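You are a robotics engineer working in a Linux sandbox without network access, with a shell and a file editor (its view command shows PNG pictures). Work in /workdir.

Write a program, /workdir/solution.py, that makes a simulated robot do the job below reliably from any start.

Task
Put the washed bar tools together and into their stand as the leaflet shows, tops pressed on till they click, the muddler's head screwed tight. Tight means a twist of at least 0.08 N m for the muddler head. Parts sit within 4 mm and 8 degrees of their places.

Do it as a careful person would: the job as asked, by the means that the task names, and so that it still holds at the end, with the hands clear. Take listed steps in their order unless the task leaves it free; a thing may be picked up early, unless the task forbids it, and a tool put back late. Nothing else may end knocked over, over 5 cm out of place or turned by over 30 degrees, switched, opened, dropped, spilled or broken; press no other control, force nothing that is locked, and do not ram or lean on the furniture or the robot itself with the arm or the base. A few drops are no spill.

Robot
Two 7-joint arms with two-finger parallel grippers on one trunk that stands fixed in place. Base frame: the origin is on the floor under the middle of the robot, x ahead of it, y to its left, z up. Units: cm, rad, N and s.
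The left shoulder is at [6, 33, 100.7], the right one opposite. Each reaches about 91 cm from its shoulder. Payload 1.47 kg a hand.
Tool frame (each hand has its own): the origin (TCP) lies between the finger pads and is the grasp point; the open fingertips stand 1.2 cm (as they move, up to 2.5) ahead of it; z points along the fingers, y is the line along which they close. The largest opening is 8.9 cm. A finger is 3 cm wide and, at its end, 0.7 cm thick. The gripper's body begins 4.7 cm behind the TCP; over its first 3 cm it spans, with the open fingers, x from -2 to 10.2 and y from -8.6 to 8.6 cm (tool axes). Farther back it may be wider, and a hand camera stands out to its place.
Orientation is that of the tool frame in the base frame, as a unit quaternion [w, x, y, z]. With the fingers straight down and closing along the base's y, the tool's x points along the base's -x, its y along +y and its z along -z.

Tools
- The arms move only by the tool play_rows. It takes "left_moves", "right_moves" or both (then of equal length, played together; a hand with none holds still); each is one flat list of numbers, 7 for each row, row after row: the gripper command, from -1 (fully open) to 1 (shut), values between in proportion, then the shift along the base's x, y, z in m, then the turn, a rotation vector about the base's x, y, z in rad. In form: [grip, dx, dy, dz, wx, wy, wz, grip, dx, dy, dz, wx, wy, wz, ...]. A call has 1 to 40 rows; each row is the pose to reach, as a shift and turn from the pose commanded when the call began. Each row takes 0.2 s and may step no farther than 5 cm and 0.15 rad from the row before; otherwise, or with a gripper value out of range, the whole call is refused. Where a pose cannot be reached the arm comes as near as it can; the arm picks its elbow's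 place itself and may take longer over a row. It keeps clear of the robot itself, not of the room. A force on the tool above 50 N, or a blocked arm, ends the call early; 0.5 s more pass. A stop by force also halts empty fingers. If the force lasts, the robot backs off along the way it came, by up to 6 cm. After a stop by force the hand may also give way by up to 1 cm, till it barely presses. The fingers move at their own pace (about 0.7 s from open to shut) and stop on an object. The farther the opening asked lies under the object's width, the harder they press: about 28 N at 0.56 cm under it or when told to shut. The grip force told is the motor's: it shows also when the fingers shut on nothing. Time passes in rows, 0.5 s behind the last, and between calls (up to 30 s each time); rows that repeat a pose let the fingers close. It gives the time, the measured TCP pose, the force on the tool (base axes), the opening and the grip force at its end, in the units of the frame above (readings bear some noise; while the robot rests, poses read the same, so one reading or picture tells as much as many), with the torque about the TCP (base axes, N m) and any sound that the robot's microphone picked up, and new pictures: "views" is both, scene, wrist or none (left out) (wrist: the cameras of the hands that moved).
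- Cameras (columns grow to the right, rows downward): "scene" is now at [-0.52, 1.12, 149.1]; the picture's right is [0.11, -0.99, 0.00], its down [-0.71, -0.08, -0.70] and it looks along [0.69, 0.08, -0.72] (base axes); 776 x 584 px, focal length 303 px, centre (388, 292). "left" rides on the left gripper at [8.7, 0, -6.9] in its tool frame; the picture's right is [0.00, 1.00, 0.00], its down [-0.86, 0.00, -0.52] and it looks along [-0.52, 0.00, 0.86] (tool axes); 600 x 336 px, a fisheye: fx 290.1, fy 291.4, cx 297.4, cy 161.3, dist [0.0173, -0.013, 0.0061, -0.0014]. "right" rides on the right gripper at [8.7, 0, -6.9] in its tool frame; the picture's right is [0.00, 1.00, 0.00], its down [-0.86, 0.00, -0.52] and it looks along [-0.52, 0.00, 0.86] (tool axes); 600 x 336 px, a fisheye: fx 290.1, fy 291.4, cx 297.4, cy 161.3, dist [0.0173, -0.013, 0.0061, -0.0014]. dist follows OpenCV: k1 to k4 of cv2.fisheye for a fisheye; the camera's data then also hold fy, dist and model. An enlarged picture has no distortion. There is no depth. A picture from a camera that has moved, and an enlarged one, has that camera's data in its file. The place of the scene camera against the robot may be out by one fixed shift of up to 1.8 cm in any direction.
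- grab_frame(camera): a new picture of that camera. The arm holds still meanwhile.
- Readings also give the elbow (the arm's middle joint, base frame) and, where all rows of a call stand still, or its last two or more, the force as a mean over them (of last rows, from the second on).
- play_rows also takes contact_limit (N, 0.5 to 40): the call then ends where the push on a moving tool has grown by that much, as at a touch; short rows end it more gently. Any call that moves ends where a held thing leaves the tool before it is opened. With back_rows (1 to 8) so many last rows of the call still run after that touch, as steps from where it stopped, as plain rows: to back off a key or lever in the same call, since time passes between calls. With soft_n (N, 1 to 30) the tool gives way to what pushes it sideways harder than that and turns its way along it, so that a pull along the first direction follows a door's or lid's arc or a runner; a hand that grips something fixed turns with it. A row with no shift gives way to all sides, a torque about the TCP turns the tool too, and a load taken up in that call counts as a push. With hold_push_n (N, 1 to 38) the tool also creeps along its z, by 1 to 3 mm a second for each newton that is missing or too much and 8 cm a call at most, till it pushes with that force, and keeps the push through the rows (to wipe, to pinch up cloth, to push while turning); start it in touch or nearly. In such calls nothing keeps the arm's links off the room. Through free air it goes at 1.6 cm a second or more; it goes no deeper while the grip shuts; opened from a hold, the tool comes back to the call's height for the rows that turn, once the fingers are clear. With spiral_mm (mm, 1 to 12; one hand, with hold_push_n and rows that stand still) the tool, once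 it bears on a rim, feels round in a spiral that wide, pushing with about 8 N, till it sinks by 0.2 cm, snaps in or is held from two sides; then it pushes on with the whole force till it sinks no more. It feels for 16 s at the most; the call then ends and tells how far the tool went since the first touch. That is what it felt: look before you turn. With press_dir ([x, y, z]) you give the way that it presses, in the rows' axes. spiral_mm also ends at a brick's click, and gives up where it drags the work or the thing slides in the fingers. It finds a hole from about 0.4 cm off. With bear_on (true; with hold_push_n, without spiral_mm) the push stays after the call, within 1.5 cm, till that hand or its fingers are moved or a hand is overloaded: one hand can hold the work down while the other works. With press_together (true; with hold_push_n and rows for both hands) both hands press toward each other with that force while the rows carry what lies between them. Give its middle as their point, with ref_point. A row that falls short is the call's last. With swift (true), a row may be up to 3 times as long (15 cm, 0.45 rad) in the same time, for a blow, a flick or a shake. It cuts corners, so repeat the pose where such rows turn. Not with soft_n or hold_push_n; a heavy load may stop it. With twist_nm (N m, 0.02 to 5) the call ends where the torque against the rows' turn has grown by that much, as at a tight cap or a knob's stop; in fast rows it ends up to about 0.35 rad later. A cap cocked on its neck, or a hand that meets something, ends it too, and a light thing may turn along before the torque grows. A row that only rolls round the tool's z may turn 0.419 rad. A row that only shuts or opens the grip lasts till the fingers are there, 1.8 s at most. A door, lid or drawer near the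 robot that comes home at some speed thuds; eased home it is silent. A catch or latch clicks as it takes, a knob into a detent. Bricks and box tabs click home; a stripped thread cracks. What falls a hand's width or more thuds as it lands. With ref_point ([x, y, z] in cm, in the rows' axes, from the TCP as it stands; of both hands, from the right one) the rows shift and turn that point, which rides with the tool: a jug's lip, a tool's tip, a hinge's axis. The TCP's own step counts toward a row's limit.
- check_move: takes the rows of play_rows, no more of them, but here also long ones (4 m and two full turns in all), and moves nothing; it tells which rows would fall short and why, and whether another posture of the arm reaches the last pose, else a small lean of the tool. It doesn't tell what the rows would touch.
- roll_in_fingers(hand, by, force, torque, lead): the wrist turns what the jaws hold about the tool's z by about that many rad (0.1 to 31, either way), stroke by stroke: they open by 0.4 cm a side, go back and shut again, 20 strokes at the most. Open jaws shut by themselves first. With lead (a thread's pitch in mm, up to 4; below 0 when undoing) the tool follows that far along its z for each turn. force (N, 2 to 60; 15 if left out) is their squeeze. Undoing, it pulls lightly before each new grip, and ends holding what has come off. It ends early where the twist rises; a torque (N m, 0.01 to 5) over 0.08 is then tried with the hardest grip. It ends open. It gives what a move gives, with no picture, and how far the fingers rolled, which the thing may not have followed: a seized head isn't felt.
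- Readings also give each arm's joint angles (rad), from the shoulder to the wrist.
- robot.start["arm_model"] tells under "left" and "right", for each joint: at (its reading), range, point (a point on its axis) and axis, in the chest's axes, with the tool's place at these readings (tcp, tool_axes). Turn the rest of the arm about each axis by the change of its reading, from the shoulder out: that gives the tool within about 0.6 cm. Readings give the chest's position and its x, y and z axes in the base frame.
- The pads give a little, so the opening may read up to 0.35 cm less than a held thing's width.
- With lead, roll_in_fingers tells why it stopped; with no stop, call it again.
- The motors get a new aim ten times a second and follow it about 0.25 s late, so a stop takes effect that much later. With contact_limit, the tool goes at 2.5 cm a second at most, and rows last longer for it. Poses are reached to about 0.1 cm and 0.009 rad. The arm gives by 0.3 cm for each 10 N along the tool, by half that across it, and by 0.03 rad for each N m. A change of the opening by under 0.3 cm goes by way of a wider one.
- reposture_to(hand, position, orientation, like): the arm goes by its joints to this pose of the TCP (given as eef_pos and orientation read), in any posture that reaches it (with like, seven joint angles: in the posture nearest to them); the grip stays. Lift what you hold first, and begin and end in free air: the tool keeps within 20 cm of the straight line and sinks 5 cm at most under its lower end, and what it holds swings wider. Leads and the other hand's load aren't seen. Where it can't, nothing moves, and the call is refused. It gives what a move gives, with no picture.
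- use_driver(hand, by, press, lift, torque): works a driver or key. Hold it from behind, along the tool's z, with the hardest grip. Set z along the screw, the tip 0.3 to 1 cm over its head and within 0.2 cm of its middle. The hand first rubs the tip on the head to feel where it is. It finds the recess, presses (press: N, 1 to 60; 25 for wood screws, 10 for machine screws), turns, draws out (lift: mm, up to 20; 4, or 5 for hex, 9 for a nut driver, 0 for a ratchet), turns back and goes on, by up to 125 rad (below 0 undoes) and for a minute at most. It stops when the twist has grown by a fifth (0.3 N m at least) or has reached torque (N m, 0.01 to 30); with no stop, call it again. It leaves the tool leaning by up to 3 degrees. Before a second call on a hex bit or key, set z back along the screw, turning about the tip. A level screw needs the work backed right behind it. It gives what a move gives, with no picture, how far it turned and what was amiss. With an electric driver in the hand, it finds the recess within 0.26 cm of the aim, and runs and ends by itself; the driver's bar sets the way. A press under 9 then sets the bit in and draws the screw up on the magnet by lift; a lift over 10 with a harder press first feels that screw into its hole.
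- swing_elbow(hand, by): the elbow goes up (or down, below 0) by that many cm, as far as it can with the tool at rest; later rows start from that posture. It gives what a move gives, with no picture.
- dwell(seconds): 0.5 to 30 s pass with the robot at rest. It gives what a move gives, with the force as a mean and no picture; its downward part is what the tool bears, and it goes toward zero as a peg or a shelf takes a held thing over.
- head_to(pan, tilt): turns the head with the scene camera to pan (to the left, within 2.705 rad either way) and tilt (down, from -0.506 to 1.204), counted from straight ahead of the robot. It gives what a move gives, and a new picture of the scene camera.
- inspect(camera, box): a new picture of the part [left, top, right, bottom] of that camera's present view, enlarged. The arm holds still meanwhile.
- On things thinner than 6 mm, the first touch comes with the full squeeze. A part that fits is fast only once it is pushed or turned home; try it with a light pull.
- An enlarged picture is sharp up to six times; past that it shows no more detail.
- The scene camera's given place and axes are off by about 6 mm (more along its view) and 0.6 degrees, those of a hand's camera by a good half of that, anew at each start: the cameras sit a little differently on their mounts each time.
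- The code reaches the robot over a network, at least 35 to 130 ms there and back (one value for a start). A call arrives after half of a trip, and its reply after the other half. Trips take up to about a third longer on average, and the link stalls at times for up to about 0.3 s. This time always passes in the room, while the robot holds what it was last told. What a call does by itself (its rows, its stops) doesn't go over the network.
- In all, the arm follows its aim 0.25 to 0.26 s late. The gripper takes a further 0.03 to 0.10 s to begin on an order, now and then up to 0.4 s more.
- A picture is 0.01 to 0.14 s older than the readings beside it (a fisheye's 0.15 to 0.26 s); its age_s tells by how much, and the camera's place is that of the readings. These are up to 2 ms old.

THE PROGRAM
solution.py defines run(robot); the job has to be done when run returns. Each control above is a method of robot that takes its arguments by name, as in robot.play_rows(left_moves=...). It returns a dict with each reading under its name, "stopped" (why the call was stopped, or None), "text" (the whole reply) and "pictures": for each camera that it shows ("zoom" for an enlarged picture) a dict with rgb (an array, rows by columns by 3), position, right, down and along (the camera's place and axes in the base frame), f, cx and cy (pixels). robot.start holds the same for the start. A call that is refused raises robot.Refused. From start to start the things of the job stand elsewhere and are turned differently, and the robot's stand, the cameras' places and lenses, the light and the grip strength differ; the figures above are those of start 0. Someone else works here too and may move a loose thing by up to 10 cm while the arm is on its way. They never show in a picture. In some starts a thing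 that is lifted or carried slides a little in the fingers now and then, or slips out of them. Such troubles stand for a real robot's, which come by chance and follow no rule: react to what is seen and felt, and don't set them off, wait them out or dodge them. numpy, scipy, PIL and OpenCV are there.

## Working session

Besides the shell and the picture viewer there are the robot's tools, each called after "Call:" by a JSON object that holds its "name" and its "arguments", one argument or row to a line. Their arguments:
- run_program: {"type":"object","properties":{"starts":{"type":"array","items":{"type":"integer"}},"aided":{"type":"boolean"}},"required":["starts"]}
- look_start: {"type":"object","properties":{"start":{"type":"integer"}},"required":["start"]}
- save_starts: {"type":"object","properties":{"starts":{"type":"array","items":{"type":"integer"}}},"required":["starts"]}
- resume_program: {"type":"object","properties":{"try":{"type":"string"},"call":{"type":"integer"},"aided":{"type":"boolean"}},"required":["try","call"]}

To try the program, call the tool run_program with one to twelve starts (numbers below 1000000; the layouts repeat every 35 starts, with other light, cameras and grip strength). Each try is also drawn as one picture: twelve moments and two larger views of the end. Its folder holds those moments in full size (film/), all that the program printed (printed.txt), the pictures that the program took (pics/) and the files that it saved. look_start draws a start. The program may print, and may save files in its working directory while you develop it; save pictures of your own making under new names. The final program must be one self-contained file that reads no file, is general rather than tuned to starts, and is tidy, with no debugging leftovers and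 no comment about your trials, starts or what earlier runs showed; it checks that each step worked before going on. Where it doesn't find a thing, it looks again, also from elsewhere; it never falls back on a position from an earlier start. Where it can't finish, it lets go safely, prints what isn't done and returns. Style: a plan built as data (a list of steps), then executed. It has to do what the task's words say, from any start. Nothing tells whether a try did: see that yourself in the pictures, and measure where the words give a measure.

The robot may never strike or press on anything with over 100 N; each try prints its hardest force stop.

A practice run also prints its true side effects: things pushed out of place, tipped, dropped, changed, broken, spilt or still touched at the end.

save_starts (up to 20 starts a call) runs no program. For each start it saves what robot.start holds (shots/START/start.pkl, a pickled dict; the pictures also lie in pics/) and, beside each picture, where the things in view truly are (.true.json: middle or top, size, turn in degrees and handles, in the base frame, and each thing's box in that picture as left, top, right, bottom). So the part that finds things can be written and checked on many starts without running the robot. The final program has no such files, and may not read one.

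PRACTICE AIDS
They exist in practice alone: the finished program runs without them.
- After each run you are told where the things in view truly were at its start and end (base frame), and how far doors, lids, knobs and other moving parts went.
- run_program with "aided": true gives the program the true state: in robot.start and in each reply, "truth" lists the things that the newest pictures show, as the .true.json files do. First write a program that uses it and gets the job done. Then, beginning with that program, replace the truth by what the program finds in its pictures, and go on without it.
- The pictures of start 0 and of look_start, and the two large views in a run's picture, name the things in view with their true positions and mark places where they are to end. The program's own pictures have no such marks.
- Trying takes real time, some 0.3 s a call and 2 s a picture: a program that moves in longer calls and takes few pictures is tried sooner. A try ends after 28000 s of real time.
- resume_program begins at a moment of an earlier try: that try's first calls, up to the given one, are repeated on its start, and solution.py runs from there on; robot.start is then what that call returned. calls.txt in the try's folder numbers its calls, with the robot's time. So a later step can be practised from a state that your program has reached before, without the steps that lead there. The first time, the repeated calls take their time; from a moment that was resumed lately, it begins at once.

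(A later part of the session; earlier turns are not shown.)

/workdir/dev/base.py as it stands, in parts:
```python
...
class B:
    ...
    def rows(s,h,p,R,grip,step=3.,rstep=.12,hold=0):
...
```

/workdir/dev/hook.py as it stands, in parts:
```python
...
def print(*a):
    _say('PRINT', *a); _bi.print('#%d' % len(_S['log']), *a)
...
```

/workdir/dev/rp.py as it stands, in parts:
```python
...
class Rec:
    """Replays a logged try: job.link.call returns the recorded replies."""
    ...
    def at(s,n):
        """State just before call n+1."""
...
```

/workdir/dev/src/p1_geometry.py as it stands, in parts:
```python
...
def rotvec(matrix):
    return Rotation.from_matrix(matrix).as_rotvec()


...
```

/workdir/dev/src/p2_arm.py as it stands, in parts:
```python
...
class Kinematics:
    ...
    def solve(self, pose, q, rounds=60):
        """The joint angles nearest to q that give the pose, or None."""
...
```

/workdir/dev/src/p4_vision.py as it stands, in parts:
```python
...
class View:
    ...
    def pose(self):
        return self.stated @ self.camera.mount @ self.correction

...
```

View /tmp/a.png

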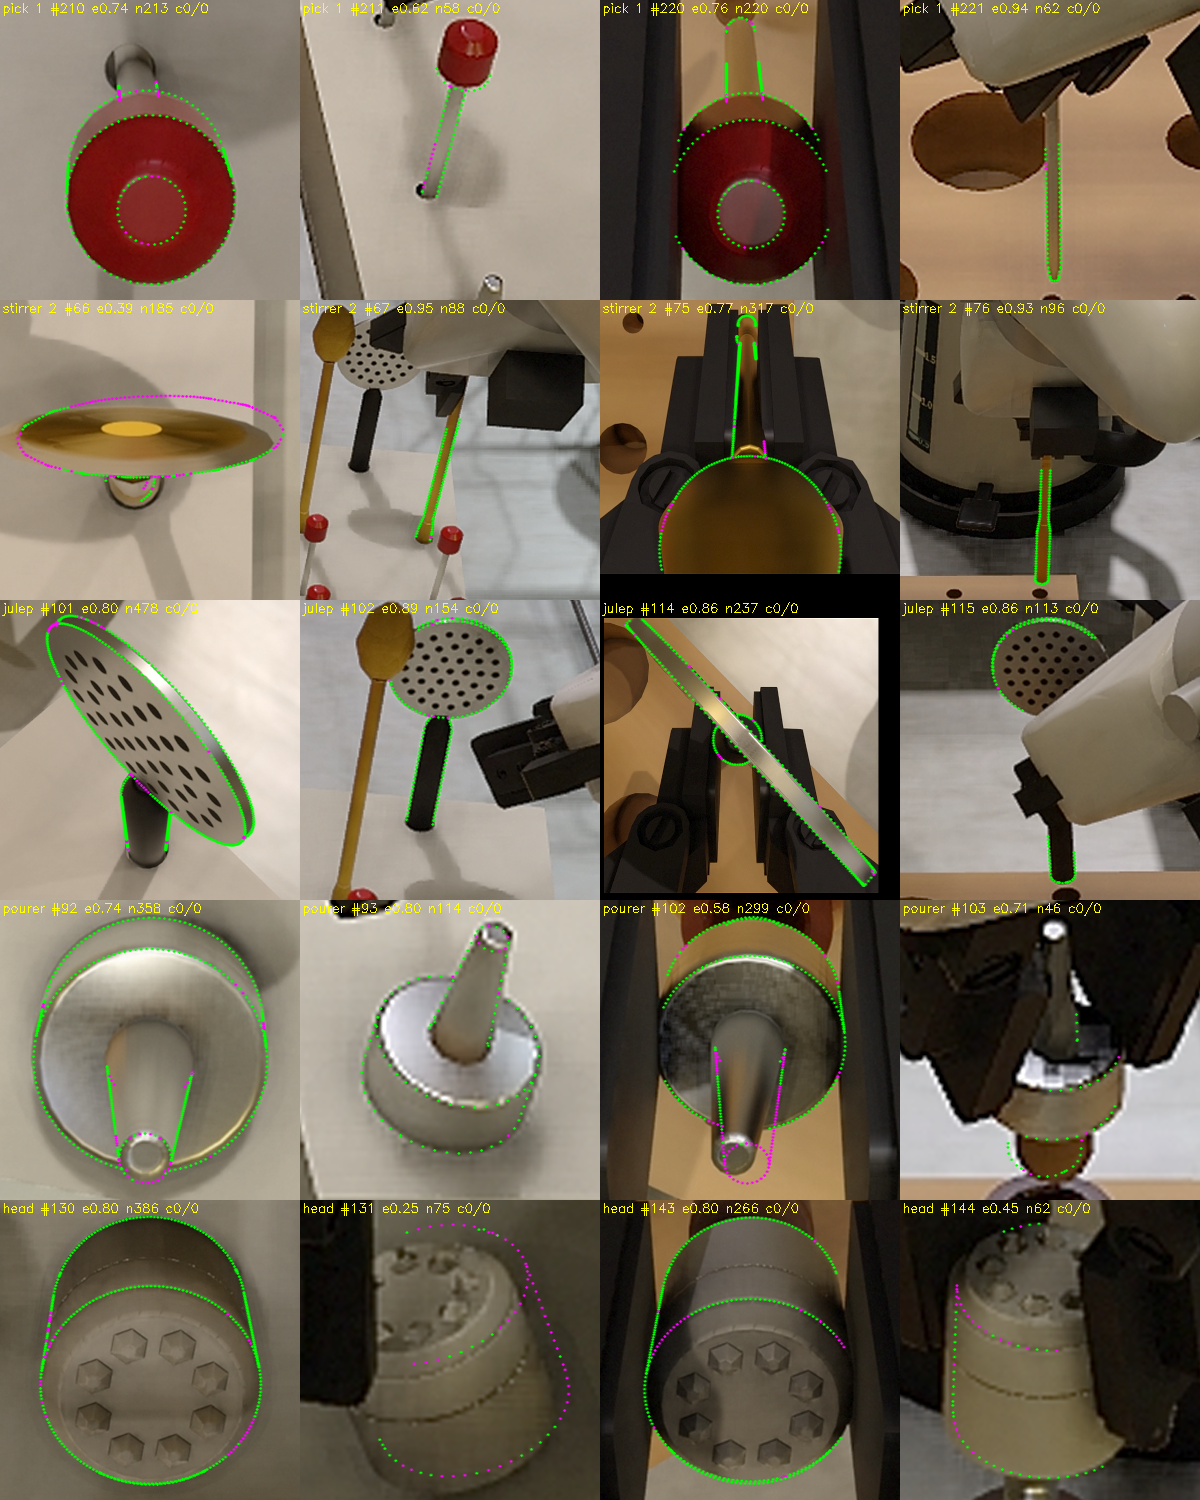

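View /tmp/b.png

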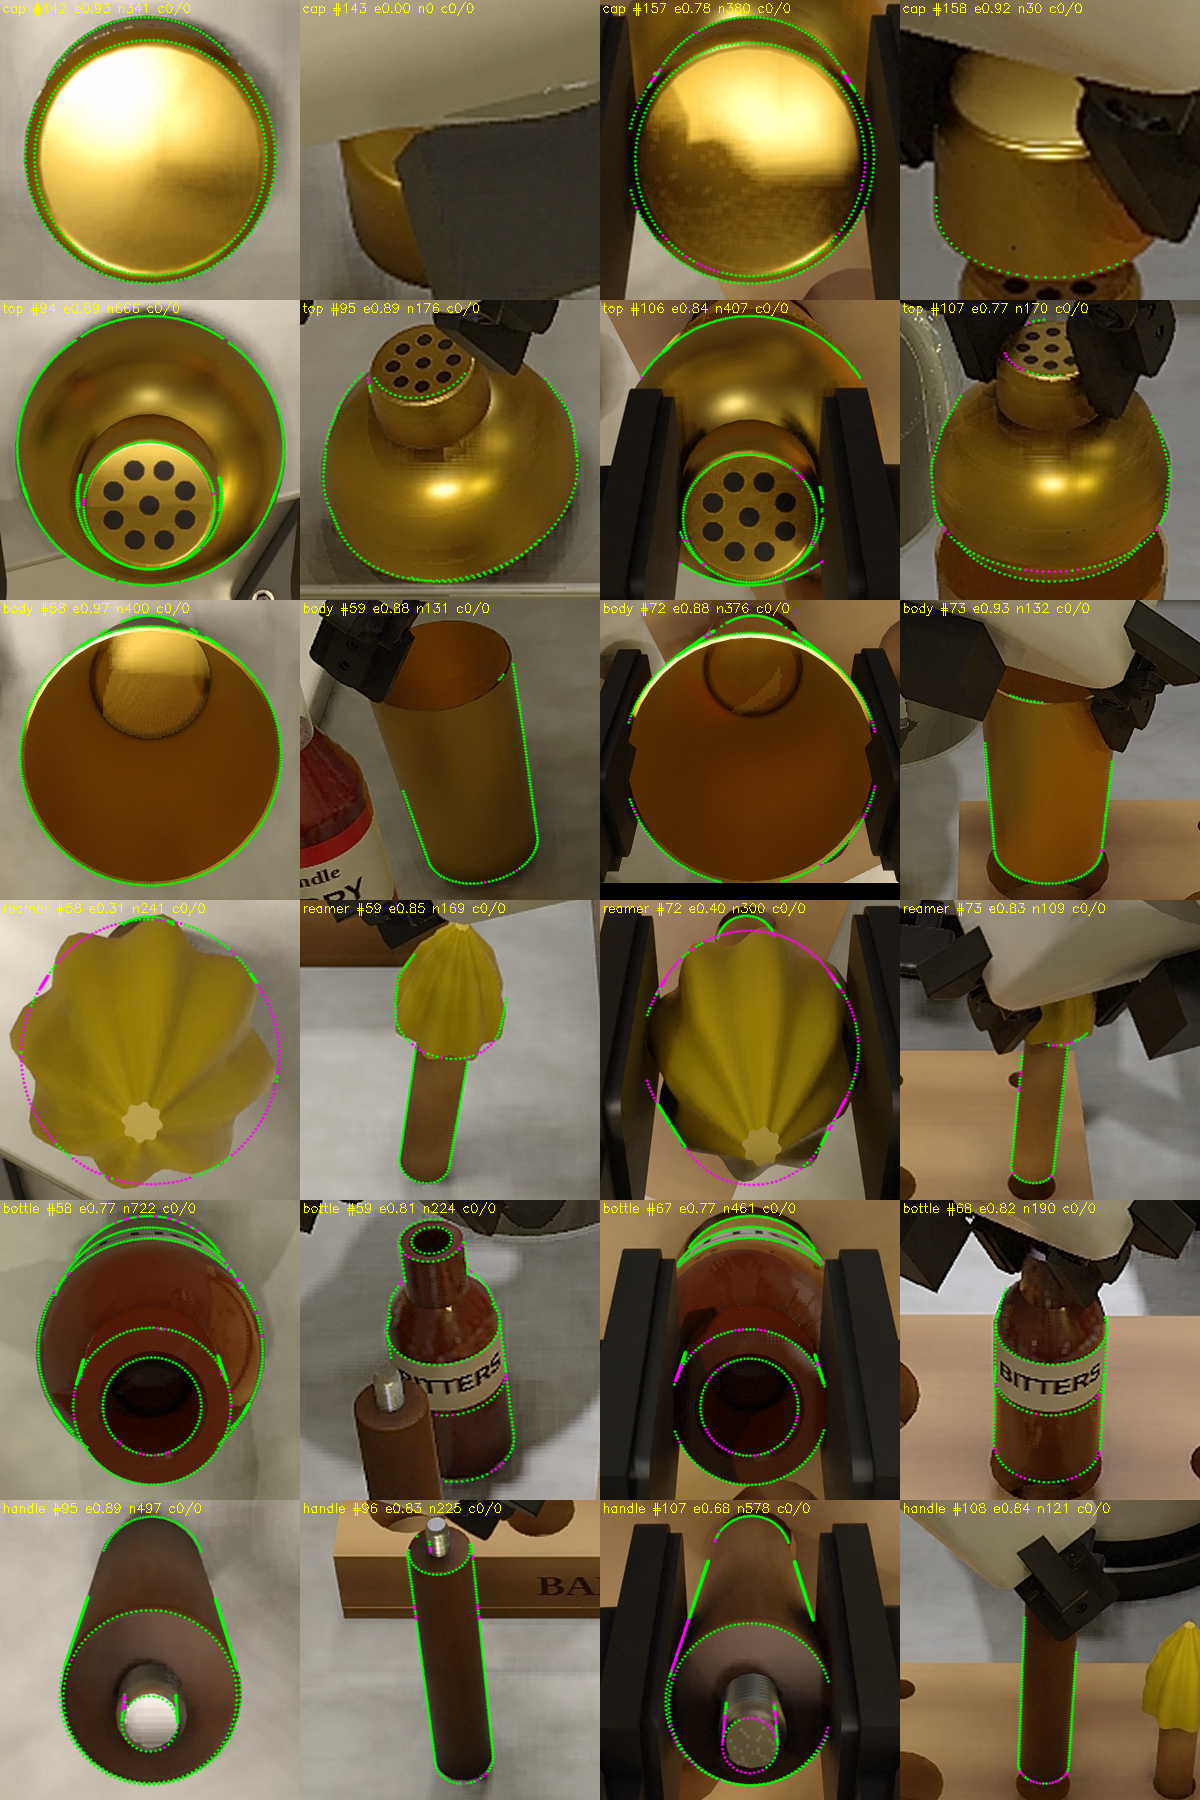

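```bash
cd /workdir/dev; cat > v4.py <<'E'
from rp import *
def show(run,a,b,h):
    R=Rec(run); print(run)
    for n in range(a,b+1):
        e=R.log[n-1]
        if e['name']!='play_rows': continue
        R.at(n-1); H=R.job.hands[h]; a0=H.aim; p0=H.pose; hold=H.hold; R.at(n); rows=np.reshape(e['args'][H.name+'_moves'],(-1,7))
        print(n,len(rows),'cmd',(rows[-1,1:4]*100).round(2),'foot moved',((H.pose@hold).p-(p0@hold).p).round(2),'pose-aim',((H.pose@hold).p-(H.aim@hold).p).round(2),np.degrees(rotvec(H.pose.R@H.aim.R.T)).round(2),'dq',(np.array(e['reply'][H.name+'_joint angles'])-H.arm.solve(H.aim,H.joints,1) if 0 else ''),'STOP' if e['reply']['stopped'] else '')
show('012_start0',72,85,1); show('012_start0',110,156,1); show('012_start6',217,232,1)
E
python3 v4.py
```

```text
012_start0
72 18 cmd [ 7.66 19.8   0.15] foot moved [ 7.87 19.71  0.19] pose-aim [ 0.12 -0.03  0.1 ] [-0.03 -0.07  0.16] dq  
73 1 cmd [-0.11  0.02 -0.7 ] foot moved [-0.09  0.02 -0.67] pose-aim [ 0.15 -0.03  0.13] [-0.05 -0.13  0.31] dq  
77 1 cmd [-0.11  0.04  0.01] foot moved [-0.17  0.08 -0.04] pose-aim [ 0.14 -0.1   0.06] [-0.33 -0.16 -0.08] dq  
78 1 cmd [0.03 0.02 0.03] foot moved [ 0.01 -0.01  0.01] pose-aim [ 0.12 -0.13  0.03] [-0.33 -0.16 -0.08] dq  
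79 1 cmd [0.02 0.02 0.02] foot moved [0.02 0.07 0.  ] pose-aim [ 0.11 -0.08  0.01] [-0.33 -0.16 -0.08] dq  
80 1 cmd [ 0.02 -0.1  -0.66] foot moved [-0.01  0.06 -0.68] pose-aim [ 0.09  0.01 -0.01] [-0.05 -0.19  0.06] dq  
81 1 cmd [ 0.02 -0.06  0.01] foot moved [ 0.01 -0.16  0.02] pose-aim [ 0.08 -0.09 -0.  ] [-0.13 -0.19 -0.08] dq  
82 1 cmd [ 0.01  0.04 -0.  ] foot moved [-0.01  0.02  0.  ] pose-aim [ 0.06 -0.11 -0.  ] [-0.13 -0.19 -0.08] dq  
83 1 cmd [ 0.02  0.03 -0.  ] foot moved [-0.    0.11 -0.  ] pose-aim [ 0.04 -0.04 -0.  ] [-0.05 -0.19  0.06] dq  
84 1 cmd [ 0.02 -0.04 -0.  ] foot moved [ 0.01 -0.04  0.  ] pose-aim [ 0.03 -0.04  0.  ] [-0.13 -0.19 -0.08] dq  
85 28 cmd [ 0.   0.  -4.1] foot moved [ 0.06  0.01 -3.42] pose-aim [0. 0. 0.] [0. 0. 0.] dq  STOP
012_start0
110 1 cmd [ 0.05 -0.05  0.06] foot moved [ 0.1  -0.12 -0.02] pose-aim [-0.06 -0.06 -0.04] [ 0.1   0.08 -0.26] dq  
111 1 cmd [-0.02  0.03  0.07] foot moved [0.03 0.1  0.21] pose-aim [-0.01  0.01  0.1 ] [ 0.02 -0.   -0.26] dq  
112 1 cmd [-0.04 -0.04 -0.07] foot moved [-0.01 -0.01 -0.05] pose-aim [0.01 0.04 0.12] [ 0.01  0.04 -0.3 ] dq  
116 1 cmd [ 0.07 -0.04 -0.01] foot moved [ 0.11 -0.   -0.04] pose-aim [0.03 0.08 0.09] [ 0.19 -0.09 -0.16] dq  
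117 1 cmd [-0.   -0.02 -0.66] foot moved [-0.02 -0.11 -0.73] pose-aim [0.02 0.01 0.03] [-0.18 -0.22  0.05] dq  
118 1 cmd [0.   0.05 0.04] foot moved [-0.01  0.01 -0.01] pose-aim [ 0.01 -0.03 -0.02] [-0.18 -0.22  0.05] dq  
119 1 cmd [0.01 0.04 0.05] foot moved [0.01 0.04 0.04] pose-aim [ 0.01 -0.03 -0.03] [-0.18 -0.22  0.05] dq  
120 28 cmd [ 0.    0.   -4.07] foot moved [-0.    0.03 -0.27] pose-aim [0. 0. 0.] [0. 0. 0.] dq  STOP
121 6 cmd [0.  0.  1.6] foot moved [ 0.01 -0.02  1.57] pose-aim [ 0.01 -0.02 -0.03] [0. 0. 0.] dq  
122 1 cmd [-0.   -0.02 -0.57] foot moved [-0.03 -0.04 -0.66] pose-aim [-0.02 -0.07 -0.12] [0.1  0.07 0.18] dq  
123 1 cmd [0.02 0.03 0.06] foot moved [0.03 0.13 0.15] pose-aim [-0.01  0.02 -0.03] [0.24 0.01 0.2 ] dq  
124 1 cmd [ 0.   -0.05 -0.04] foot moved [-0.03 -0.08 -0.01] pose-aim [-0.04 -0.01  0.01] [0.24 0.01 0.2 ] dq  
128 1 cmd [ 0.03  0.03 -0.03] foot moved [-0.    0.01  0.  ] pose-aim [-0.08 -0.01  0.03] [0.4  0.07 0.4 ] dq  
129 1 cmd [ 0.03  0.03 -0.73] foot moved [ 0.07  0.03 -0.72] pose-aim [-0.06  0.02  0.05] [0.23 0.04 0.2 ] dq  
130 28 cmd [ 0.    0.   -4.12] foot moved [-0.01 -0.02 -0.32] pose-aim [0. 0. 0.] [0. 0. 0.] dq  STOP
131 6 cmd [0.  0.  1.6] foot moved [ 0.01 -0.03  1.55] pose-aim [ 0.01 -0.03 -0.05] [0. 0. 0.] dq  
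132 1 cmd [-0.03 -0.02 -0.55] foot moved [-0.02 -0.02 -0.57] pose-aim [ 0.01 -0.07 -0.07] [-0.26  0.09 -0.13] dq  
136 1 cmd [-0.02 -0.01 -0.07] foot moved [-0.02 -0.04 -0.14] pose-aim [ 0.03 -0.15 -0.07] [-0.2   0.07 -0.07] dq  
137 1 cmd [-0.    0.06  0.05] foot moved [-0.01  0.13  0.11] pose-aim [ 0.02 -0.08 -0.01] [-0.2   0.07 -0.07] dq  
138 1 cmd [ 0.1  -0.03 -0.73] foot moved [ 0.02 -0.08 -0.74] pose-aim [-0.07 -0.12 -0.02] [-0.13  0.06 -0.02] dq  
139 1 cmd [0.05 0.02 0.01] foot moved [ 0.13  0.03 -0.02] pose-aim [ 0.01 -0.11 -0.05] [-0.13  0.06 -0.02] dq  
140 28 cmd [ 0.    0.   -4.07] foot moved [ 0.1   0.08 -0.27] pose-aim [0. 0. 0.] [0. 0. 0.] dq  STOP
141 6 cmd [0.  0.  1.6] foot moved [-0.15  0.06  1.6 ] pose-aim [-0.15  0.06  0.  ] [-0.06 -0.02 -0.14] dq  
142 1 cmd [-0.1  -0.13 -0.6 ] foot moved [-0.05 -0.14 -0.68] pose-aim [-0.1   0.06 -0.08] [ 0.01 -0.04 -0.08] dq  
143 1 cmd [-0.03  0.    0.05] foot moved [0.01 0.   0.04] pose-aim [-0.06  0.05 -0.09] [ 0.01 -0.04 -0.08] dq  
144 1 cmd [-0.04  0.    0.02] foot moved [-0.11 -0.14  0.1 ] pose-aim [-0.13 -0.09 -0.01] [ 0.01 -0.04 -0.08] dq  
145 1 cmd [ 0.03  0.1  -0.04] foot moved [ 0.1   0.13 -0.06] pose-aim [-0.07 -0.06 -0.03] [ 0.01 -0.04 -0.08] dq  
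149 1 cmd [-0.04  0.02 -0.23] foot moved [-0.13  0.02 -0.23] pose-aim [-0.17 -0.04 -0.03] [ 0.14  0.12 -0.23] dq  
150 1 cmd [ 0.07 -0.01  0.  ] foot moved [ 0.07 -0.05 -0.01] pose-aim [-0.16 -0.07 -0.05] [ 0.08  0.09 -0.37] dq  
151 1 cmd [-0.09  0.04 -0.69] foot moved [-0.06  0.11 -0.69] pose-aim [-0.14  0.   -0.06] [ 0.24 -0.17 -0.2 ] dq  
152 1 cmd [-0.01 -0.05  0.  ] foot moved [ 0.01 -0.   -0.02] pose-aim [-0.13  0.05 -0.08] [ 0.15 -0.21 -0.24] dq  
153 1 cmd [-0.01 -0.05  0.02] foot moved [ 0.02 -0.1   0.09] pose-aim [-0.09 -0.   -0.01] [ 0.24 -0.17 -0.2 ] dq  
154 1 cmd [-0.03  0.02 -0.04] foot moved [ 0.02  0.05 -0.12] pose-aim [-0.05  0.03 -0.09] [ 0.12 -0.27 -0.1 ] dq  
155 1 cmd [-0.04 -0.02  0.04] foot moved [-0.1   0.02  0.11] pose-aim [-0.11  0.07 -0.02] [ 0.15 -0.21 -0.24] dq  
156 28 cmd [ 0.    0.   -4.15] foot moved [ 0.01 -0.03 -3.32] pose-aim [0. 0. 0.] [0. 0. 0.] dq  STOP
012_start6
217 13 cmd [ 6.31 19.23  0.08] foot moved [ 6.22 19.16  0.15] pose-aim [0.24 0.03 0.03] [ 0.19 -0.15 -0.29] dq  
218 1 cmd [-0.21  0.01 -0.63] foot moved [-0.25 -0.05 -0.61] pose-aim [ 0.23 -0.    0.05] [0.04 0.06 0.14] dq  
222 1 cmd [-0.12 -0.04 -0.37] foot moved [-0.04  0.13 -0.33] pose-aim [0.11 0.03 0.07] [0.15 0.01 0.07] dq  
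223 1 cmd [ 0.06 -0.03 -0.02] foot moved [0.01 0.02 0.01] pose-aim [0.06 0.07 0.1 ] [0.15 0.01 0.07] dq  
224 1 cmd [ 0.06 -0.04 -0.02] foot moved [-0.01 -0.02 -0.1 ] pose-aim [-0.01  0.09  0.02] [0.15 0.01 0.07] dq  
225 1 cmd [ 0.06 -0.03  0.04] foot moved [ 0.11  0.01 -0.02] pose-aim [ 0.04  0.13 -0.04] [0.15 0.01 0.07] dq  
226 1 cmd [-0.01 -0.03  0.06] foot moved [-0.04 -0.1   0.09] pose-aim [ 0.01  0.06 -0.01] [0.15 0.01 0.07] dq  
227 1 cmd [ 0.03  0.07 -0.7 ] foot moved [ 0.08 -0.01 -0.67] pose-aim [0.07 0.   0.02] [ 0.27 -0.03  0.07] dq  
228 1 cmd [-0.04  0.04 -0.02] foot moved [-0.13  0.02 -0.09] pose-aim [-0.03 -0.02 -0.04] [ 0.27 -0.03  0.07] dq  
229 1 cmd [0.05 0.03 0.04] foot moved [0.12 0.09 0.  ] pose-aim [ 0.04  0.05 -0.08] [ 0.27 -0.03  0.07] dq  
230 1 cmd [-0.03 -0.03  0.04] foot moved [ 0.   -0.01  0.03] pose-aim [ 0.07  0.07 -0.09] [ 0.27 -0.03  0.07] dq  
231 1 cmd [-0.03 -0.03  0.02] foot moved [-0.09 -0.06 -0.02] pose-aim [ 0.02  0.03 -0.13] [0.24 0.07 0.08] dq  
232 28 cmd [ 0.    0.   -4.05] foot moved [ 0.02  0.11 -3.07] pose-aim [0. 0. 0.] [0. 0. 0.] dq  STOP
```

```bash
cd /workdir; ls; ls dev dev/src dev/bak runs | head -150; wc -l dev/src/*; cat dev/build.sh
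```

```text
dev
pics
runs
shots
solution.py
start0
dev:
bak
base.py
base2.py
build.sh
cal0.pkl
cal011.pkl
cam.py
col.py
e1.py
e2.py
e3.py
e4.py
e5.py
e6.py
e7.py
e8.py
e9.py
f1.py
g1.py
g2.py
g3.py
g4.py
hook.py
inst.py
k2.py
kin.py
lib.py
prof.py
rp.py
sheet.py
src
stands.pkl
t1.py
t10.py
t2.py
t3.py
t4.py
t5.py
t6.py
t7.py
t8.py
t9.py
v1.py
v2.py
v3.py
v4.py
var.py

dev/bak:
21_221104
21_221114

dev/src:
p1_geometry.py
p2_arm.py
p3_shapes.py
p4_vision.py
p5_world.py
p6_planner.py
p7_job.py
p8_plan.py

runs:
002_start0
003_start0
004_start0
005_start0
006_start0
007_start0
008_start0
008_start1
008_start2
009_start0
009_start35
009_start70
010_start0
010_start105
010_start140
010_start70
011_start0
011_start1
011_start2
011_start3
011_start4
011_start5
011_start6
011_start7
011_start8
011_start9
012_start0
012_start3
012_start6
012_start7
012_start8
  174 dev/src/p1_geometry.py
  210 dev/src/p2_arm.py
  233 dev/src/p3_shapes.py
  274 dev/src/p4_vision.py
  250 dev/src/p5_world.py
  286 dev/src/p6_planner.py
  344 dev/src/p7_job.py
   59 dev/src/p8_plan.py
 1830 total
#!/bin/bash
# build.sh [final | extra files...]
cd /workdir/dev
if [ "$1" = final ]; then cat src/p*.py > ../solution.py; else cat src/p*.py hook.py "$@" > ../solution.py; fi
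d=bak/$(date +%d_%H%M%S); mkdir -p $d; cp -r src hook.py $d/
python3 -m py_compile ../solution.py && wc -l ../solution.py; rm -rf ../__pycache__
```

```bash
cd /workdir; cat dev/src/p1*.py dev/src/p2*.py
```

```text
"""Assemble the bar tool set in its stand, in the order of the leaflet.

Lengths are in cm and angles in degrees unless a name says otherwise. Every
part is found by fitting the edges of its known shape to the pictures.
"""
import functools
import itertools
from collections import namedtuple

import cv2
import numpy as np
from scipy.spatial import cKDTree
from scipy.spatial.transform import Rotation

# --------------------------------------------------------------------------
# Geometry
# --------------------------------------------------------------------------

UP = np.array([0.0, 0.0, 1.0])


class Trouble(Exception):
    """A step did not go as planned; the message says what was seen or felt."""


def norm(v):
    return np.sqrt(np.einsum('...i,...i', v, v))


def unit(v):
    return v / (norm(v)[..., None] + 1e-12)


def level(v):
    return np.asarray(v) * [1, 1, 0]


def turn(rotvec):
    """Rotation matrix of a rotation vector (rad)."""
    return cv2.Rodrigues(np.asarray(rotvec, float))[0]


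def rotvec(matrix):
    return Rotation.from_matrix(matrix).as_rotvec()


def about_z(degrees):
    return turn([0, 0, np.radians(degrees)])


def about_y(degrees):
    return turn([0, np.radians(degrees), 0])


def bearing(v):
    return np.degrees(np.arctan2(v[1], v[0]))


def wrapped(degrees, period=360):
    return (degrees + period / 2) % period - period / 2


def fan(step, count):
    """Angles to both sides of 0, smallest first."""
    return sorted(range(-count * step, count * step + 1, step), key=abs)


class Pose:
    """A position p and a rotation matrix R."""

    def __init__(self, p=(0, 0, 0), R=None):
        self.p = np.array(p, float)
        self.R = np.eye(3) if R is None else R

    def __matmul__(self, other):
        return Pose(self.apply(other.p), self.R @ other.R)

    def __add__(self, shift):
        return Pose(self.p + shift, self.R)

    def inverse(self):
        return Pose(-self.p @ self.R, self.R.T)

    def apply(self, points):
        return np.asarray(points) @ self.R.T + self.p

    def local(self, points):
        return (np.asarray(points) - self.p) @ self.R

    def at_height(self, z):
        return Pose([self.p[0], self.p[1], z], self.R)

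    def turned(self, R, centre):
        return Pose(centre + R @ (self.p - centre), R @ self.R)

    @property
    def axis(self):
        return self.R[:, 2]

    @property
    def tilt(self):
        return np.degrees(np.arccos(np.clip(self.R[2, 2], -1, 1)))

    @property
    def yaw(self):
        return bearing(self.R[:, 1]) - 90


def line(a, b, step, turn_step=0.13):
    """Poses from a (left out) to b, at most step cm and turn_step rad apart."""
    w = rotvec(b.R @ a.R.T)
    n = int(max(1, np.ceil(norm(b.p - a.p) / step), np.ceil(norm(w) / turn_step)))
    return [Pose(a.p + (b.p - a.p) * i / n, turn(w * i / n) @ a.R) for i in range(1, n + 1)]


def polyline(poses, step, turn_step=0.13):
    return [p for a, b in zip(poses, poses[1:]) for p in line(a, b, step, turn_step)]


def attitude(heading, pitch):
    """Tool axes: fingers leaning from straight down toward heading, camera on top."""
    return about_z(heading) @ about_y(-pitch) @ np.diag([1.0, -1.0, -1.0])


class Boxes:
    """A rigid set of boxes, each given as (centre, axes, half sizes)."""

    def __init__(self, boxes):
        self.centres, self.axes, self.halves = (np.array(x, float) for x in zip(*boxes))
        self._rows = self.axes.transpose(2, 0, 1).copy()
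        self._origins, self._halves = (self._rows * self.centres).sum(2)[..., None], self.halves.T[..., None]

    def _local(self, points):
        """The points' coordinates by axis, box and point."""
        return self._rows @ points.T - self._origins

    def distance(self, points):
        """Signed distance from each point to the nearest box."""
        d = np.abs(self._local(points)) - self._halves
        return (np.sqrt((np.maximum(d, 0) ** 2).sum(0)) + np.minimum(d.max(0), 0)).min(0)

    def hides(self, points, eye, margin=0.0):
        """Which points have a box between them and the eye; the eye's own housing does not count."""
        start, end, half = self._local(points), self._local(eye[None]), self._halves + margin
        a, b = (-half - start) / (end - start + 1e-9), (half - start) / (end - start + 1e-9)
        crossed = np.maximum(np.minimum(a, b).max(0), 0) < np.minimum(np.maximum(a, b).min(0), 1)
        return (crossed & (np.abs(end) > half + 1).any(0)).any(0)

    def bounds(self):
        return self.skin.min(0), self.skin.max(0)

    def skin(self):
        points = []
        for centre, axes, half in zip(self.centres, self.axes, self.halves):
            grid = np.stack(np.meshgrid(*[np.linspace(-h, h, int(1.5 * h) + 2) for h in half]), -1)
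            grid = grid.reshape(-1, 3)
            points.append(centre + grid[(np.abs(grid) > half - 1e-6).any(1)] @ axes.T)
        return np.vstack(points)


def box(low, high):
    low, high = np.array(low, float), np.array(high, float)
    return (low + high) / 2, np.eye(3), (high - low) / 2


def bar(a, b, half_width, half_thickness, across=(1.0, 0.0, 0.0)):
    a, b = np.array(a, float), np.array(b, float)
    along = unit(b - a)
    across = unit(across - (along @ across) * along)
    axes = np.column_stack([across, np.cross(along, across), along])
    return (a + b) / 2, axes, (half_width, half_thickness, norm(b - a) / 2)


# --------------------------------------------------------------------------
# Arms and grippers
# --------------------------------------------------------------------------

FULL_GAP = 8.9
FINGER_HALF_WIDTH = 1.5
EASY_POSTURE = np.array([0.0, -0.2, 0.0, 1.9, 0.0, 1.0, 0.0])
LEVEL_POSTURE = np.array([-0.08, 0.72, 0.66, 1.9, -2.8, 0.9, 2.6])
GAPS = (0, 1, 2.2, 4.5, 6.7, 8.9)


def fingertip(gap):
    """How far the fingertips stand ahead of the TCP."""
    return np.interp(gap, GAPS, (2.45, 2.55, 2.55, 2.45, 2.0, 1.2))


@functools.lru_cache(64)
def gripper(gap):
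    """The gripper's shape in the tool frame: fingers, their links, body, camera and wrist."""
    tip, y = fingertip(gap), gap / 2
    link_y = np.interp(gap, GAPS, (5.1, 5.6, 6.2, 7.2, 7.9, 8.6))
    link_z = np.interp(gap, GAPS, (-3.7, -3.9, -4.1, -4.6, -5.6, -6.9))
    boxes = [box([-2.3, -5.1, -8], [2.3, 5.1, -4.7]), box([-3.7, -5.1, -16], [3.7, 5.1, -8]),
             box([-5.8, -1.6, -12.2], [-3, 1.6, -8.1]), box([-3.8, -3.8, -29], [3.8, 5.5, -16]),
             box([7.4, -1.7, -10], [11.1, 1.7, -6.4]), bar([3.7, 0, -12.5], [9.2, 0, -9], 1.2, 1, (0, 1, 0))]
    for s in (1, -1):
        boxes += [bar([0, s * (y + 0.45), tip], [0, s * (y + 0.45), tip - 2], FINGER_HALF_WIDTH, 0.45),
                  bar([0, s * (y + 0.75), tip - 2], [0, s * (y + 0.75), tip - 5], FINGER_HALF_WIDTH, 0.75),
                  bar([0, s * (y + 1), tip - 4.5], [0, s * (link_y - 0.3), link_z - 0.3], 0.9, 0.6),
                  bar([0, s * (link_y - 0.6), link_z], [0, s * 4.3, -9.5], 0.9, 0.6)]
    return Boxes(boxes)


class Kinematics:
    """One arm's joints, and how they follow the tool."""

    def __init__(self, model, chest):
        self.zero = np.array(model['at'])
        self.low, self.high = np.array(model['range']).T
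        self.points = chest.apply(model['point'])
        self.axes = unit(np.array(model['axis'])) @ chest.R.T
        self.tool = chest @ Pose(model['tcp'], np.array(model['tool_axes']).T)
        self.shoulder = self.points[0]

    def forward(self, q):
        """The tool's pose, and a point on and the direction of each joint's axis."""
        R, t = np.eye(3), np.zeros(3)
        points, axes = np.empty((7, 3)), np.empty((7, 3))
        for i, (point, axis, angle) in enumerate(zip(self.points, self.axes, q - self.zero)):
            points[i], axes[i] = R @ point + t, R @ axis
            R = R @ turn(axis * angle)
            t = points[i] - R @ point
        return Pose(t, R) @ self.tool, points, axes

    def solve(self, pose, q, rounds=60):
        """The joint angles nearest to q that give the pose, or None."""
        for _ in range(rounds):
            tool, points, axes = self.forward(q)
            error = np.r_[(pose.p - tool.p) / 30, rotvec(pose.R @ tool.R.T)]
            if norm(error) < 2e-3:
                return q
            J = np.vstack([np.cross(axes, tool.p - points).T / 30, axes.T])
            dq = J.T @ np.linalg.solve(J @ J.T + 1e-3 * np.eye(6), error)
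            q = np.clip(q + dq * min(1, 0.3 / np.abs(dq).max()), self.low, self.high)
        return None

    def limbs(self, q):
        """The shape of the arm from the shoulder to the wrist."""
        tool, points, _ = self.forward(q)
        joints = [points[1], points[3], points[5], tool.apply([0, 0, -24])]
        return Boxes([bar(a, b, 5.5, 5.5, (0.1, 1, 0.1)) for a, b in zip(joints, joints[1:])])

    def easy(self, q):
        """Whether a posture keeps off the joints' stops and off full stretch."""
        return (q > self.low + 0.08).all() and (q < self.high - 0.08).all() and q[3] > 0.62

    def follow(self, q, poses):
        """The postures along a row of poses, or None where the arm cannot follow smoothly."""
        postures = []
        for pose in poses:
            new = self.solve(pose, q, 8)
            if new is None or not self.easy(new) or np.abs(new - q).max() > 0.6:
                return None
            q = new
            postures.append(q)
        return postures


class Link:
    """The connection to the robot; keeps its newest readings and what it heard."""

    def __init__(self, robot):
        self.robot = robot
        self.readings = robot.start
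        self.sounds = []

    def call(self, name, **arguments):
        try:
            reply = getattr(self.robot, name)(**arguments)
        except self.robot.Refused as refusal:
            raise Trouble(f'{name} was refused: {refusal}') from None
        if 'left_eef_pos' in reply:
            self.readings = reply
        for text in reply['text'].splitlines():
            if text.startswith('heard:'):
                self.sounds += text[6:].replace(',', ' ').split()
        return reply


class Hand:
    """One arm with its gripper, and the thing it holds (load, whose pose in the tool frame is hold)."""

    def __init__(self, link, name):
        start = link.readings
        self.link, self.name = link, name
        self.side = 1 if name == 'left' else -1
        chest = Pose(start['chest position'], np.array(start['chest axes']).T)
        self.arm = Kinematics(start['arm_model'][name], chest)
        self.aim, self.opening = self.pose, FULL_GAP
        self.load, self.hold, self.load_width = None, None, 0
        self.away, self.way_out, self.free_opening, self.origin = False, None, FULL_GAP, None

    def reading(self, what):
        return np.array(self.link.readings[f'{self.name}_{what}'], float)

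    @property
    def pose(self):
        w, x, y, z = self.reading('orientation')
        return Pose(self.reading('eef_pos'), Rotation.from_quat([x, y, z, w]).as_matrix())

    @property
    def gap(self):
        return round(float(self.reading('finger_gap')), 2)

    @property
    def joints(self):
        return self.reading('joint angles')

    def heading_to(self, point):
        return bearing(point - self.arm.shoulder)

    def take(self, thing, pose):
        """Note that the fingers hold the thing, which is at this pose."""
        self.load, self.hold, self.load_width = thing, self.pose.inverse() @ pose, self.gap
        thing.pose = pose

    def _mind_load(self, stopped):
        thing = self.load
        if thing:
            thing.pose = self.pose @ self.hold
            if self.gap < 0.45 * self.load_width or 'left the tool' in (stopped or ''):
                self.load = None
                thing.lose()
                raise Trouble(f'the {thing.name} left the fingers')

    def play(self, poses, opening=None, **options):
        """Pass through the poses, one a row. Returns why it stopped, or None."""
        if opening is not None:
            self.opening = min(opening, FULL_GAP)
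        stopped = None
        while poses and not stopped:
            batch, poses = poses[:40], poses[40:]
            rows = [np.r_[1 - 2 * self.opening / FULL_GAP, (pose.p - self.aim.p) / 100,
                          rotvec(pose.R @ self.aim.R.T)] for pose in batch]
            stopped = self.link.call('play_rows', **{f'{self.name}_moves': np.ravel(rows).tolist()},
                                     **options)['stopped']
            self.aim = self.pose if stopped or 'hold_push_n' in options else batch[-1]
            self._mind_load(stopped)
        return stopped

    def move(self, *poses, opening=None):
        """Go through free air by straight lines, and check that the tool got there."""
        rows = []
        for a, b in zip([self.aim, *poses], poses):
            rows += rows[-1:] + line(a, b, 2.5 if self.load else 4.0)
        stopped = self.play(rows, opening)
        miss = norm(self.pose.p - poses[-1].p)
        if miss > 0.6:
            self.aim = self.pose
        if stopped or miss > 2.0:
            raise Trouble(f'the {self.name} hand stopped: {stopped or "it fell short"}')

    def feel(self, shift, force, step):
        """Go slowly by a shift; True if something was touched on the way."""
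        stopped = self.play(line(self.aim, self.aim + shift, step), contact_limit=force)
        if stopped and 'as much as was asked' not in stopped:
            raise Trouble(f'the {self.name} hand stopped: {stopped}')
        return bool(stopped)

    def grip(self, opening):
        self.play([self.aim], opening)

    def trim(self, tip, goal, tolerance=0.05):
        """Take up the joints' play: bring tip (tool frame) to goal."""
        for _ in range(4):
            error = goal - self.pose.apply(tip)
            if norm(error * [1, 1, 0.5]) < tolerance:
                return
            self.move(self.aim + error * max(0.65, 1 - 0.1 / norm(error)))

    def swing(self, pose, posture):
        """Go to a pose by the joints, ending in the given posture."""
        x, y, z, w = Rotation.from_matrix(pose.R).as_quat()
        stopped = self.link.call('reposture_to', hand=self.name, position=pose.p.tolist(),
                                 orientation=[w, x, y, z], like=list(posture))['stopped']
        self.aim = self.pose if stopped else pose
        self._mind_load(stopped)
        if stopped:
            raise Trouble(f'the {self.name} hand stopped: {stopped}')
```

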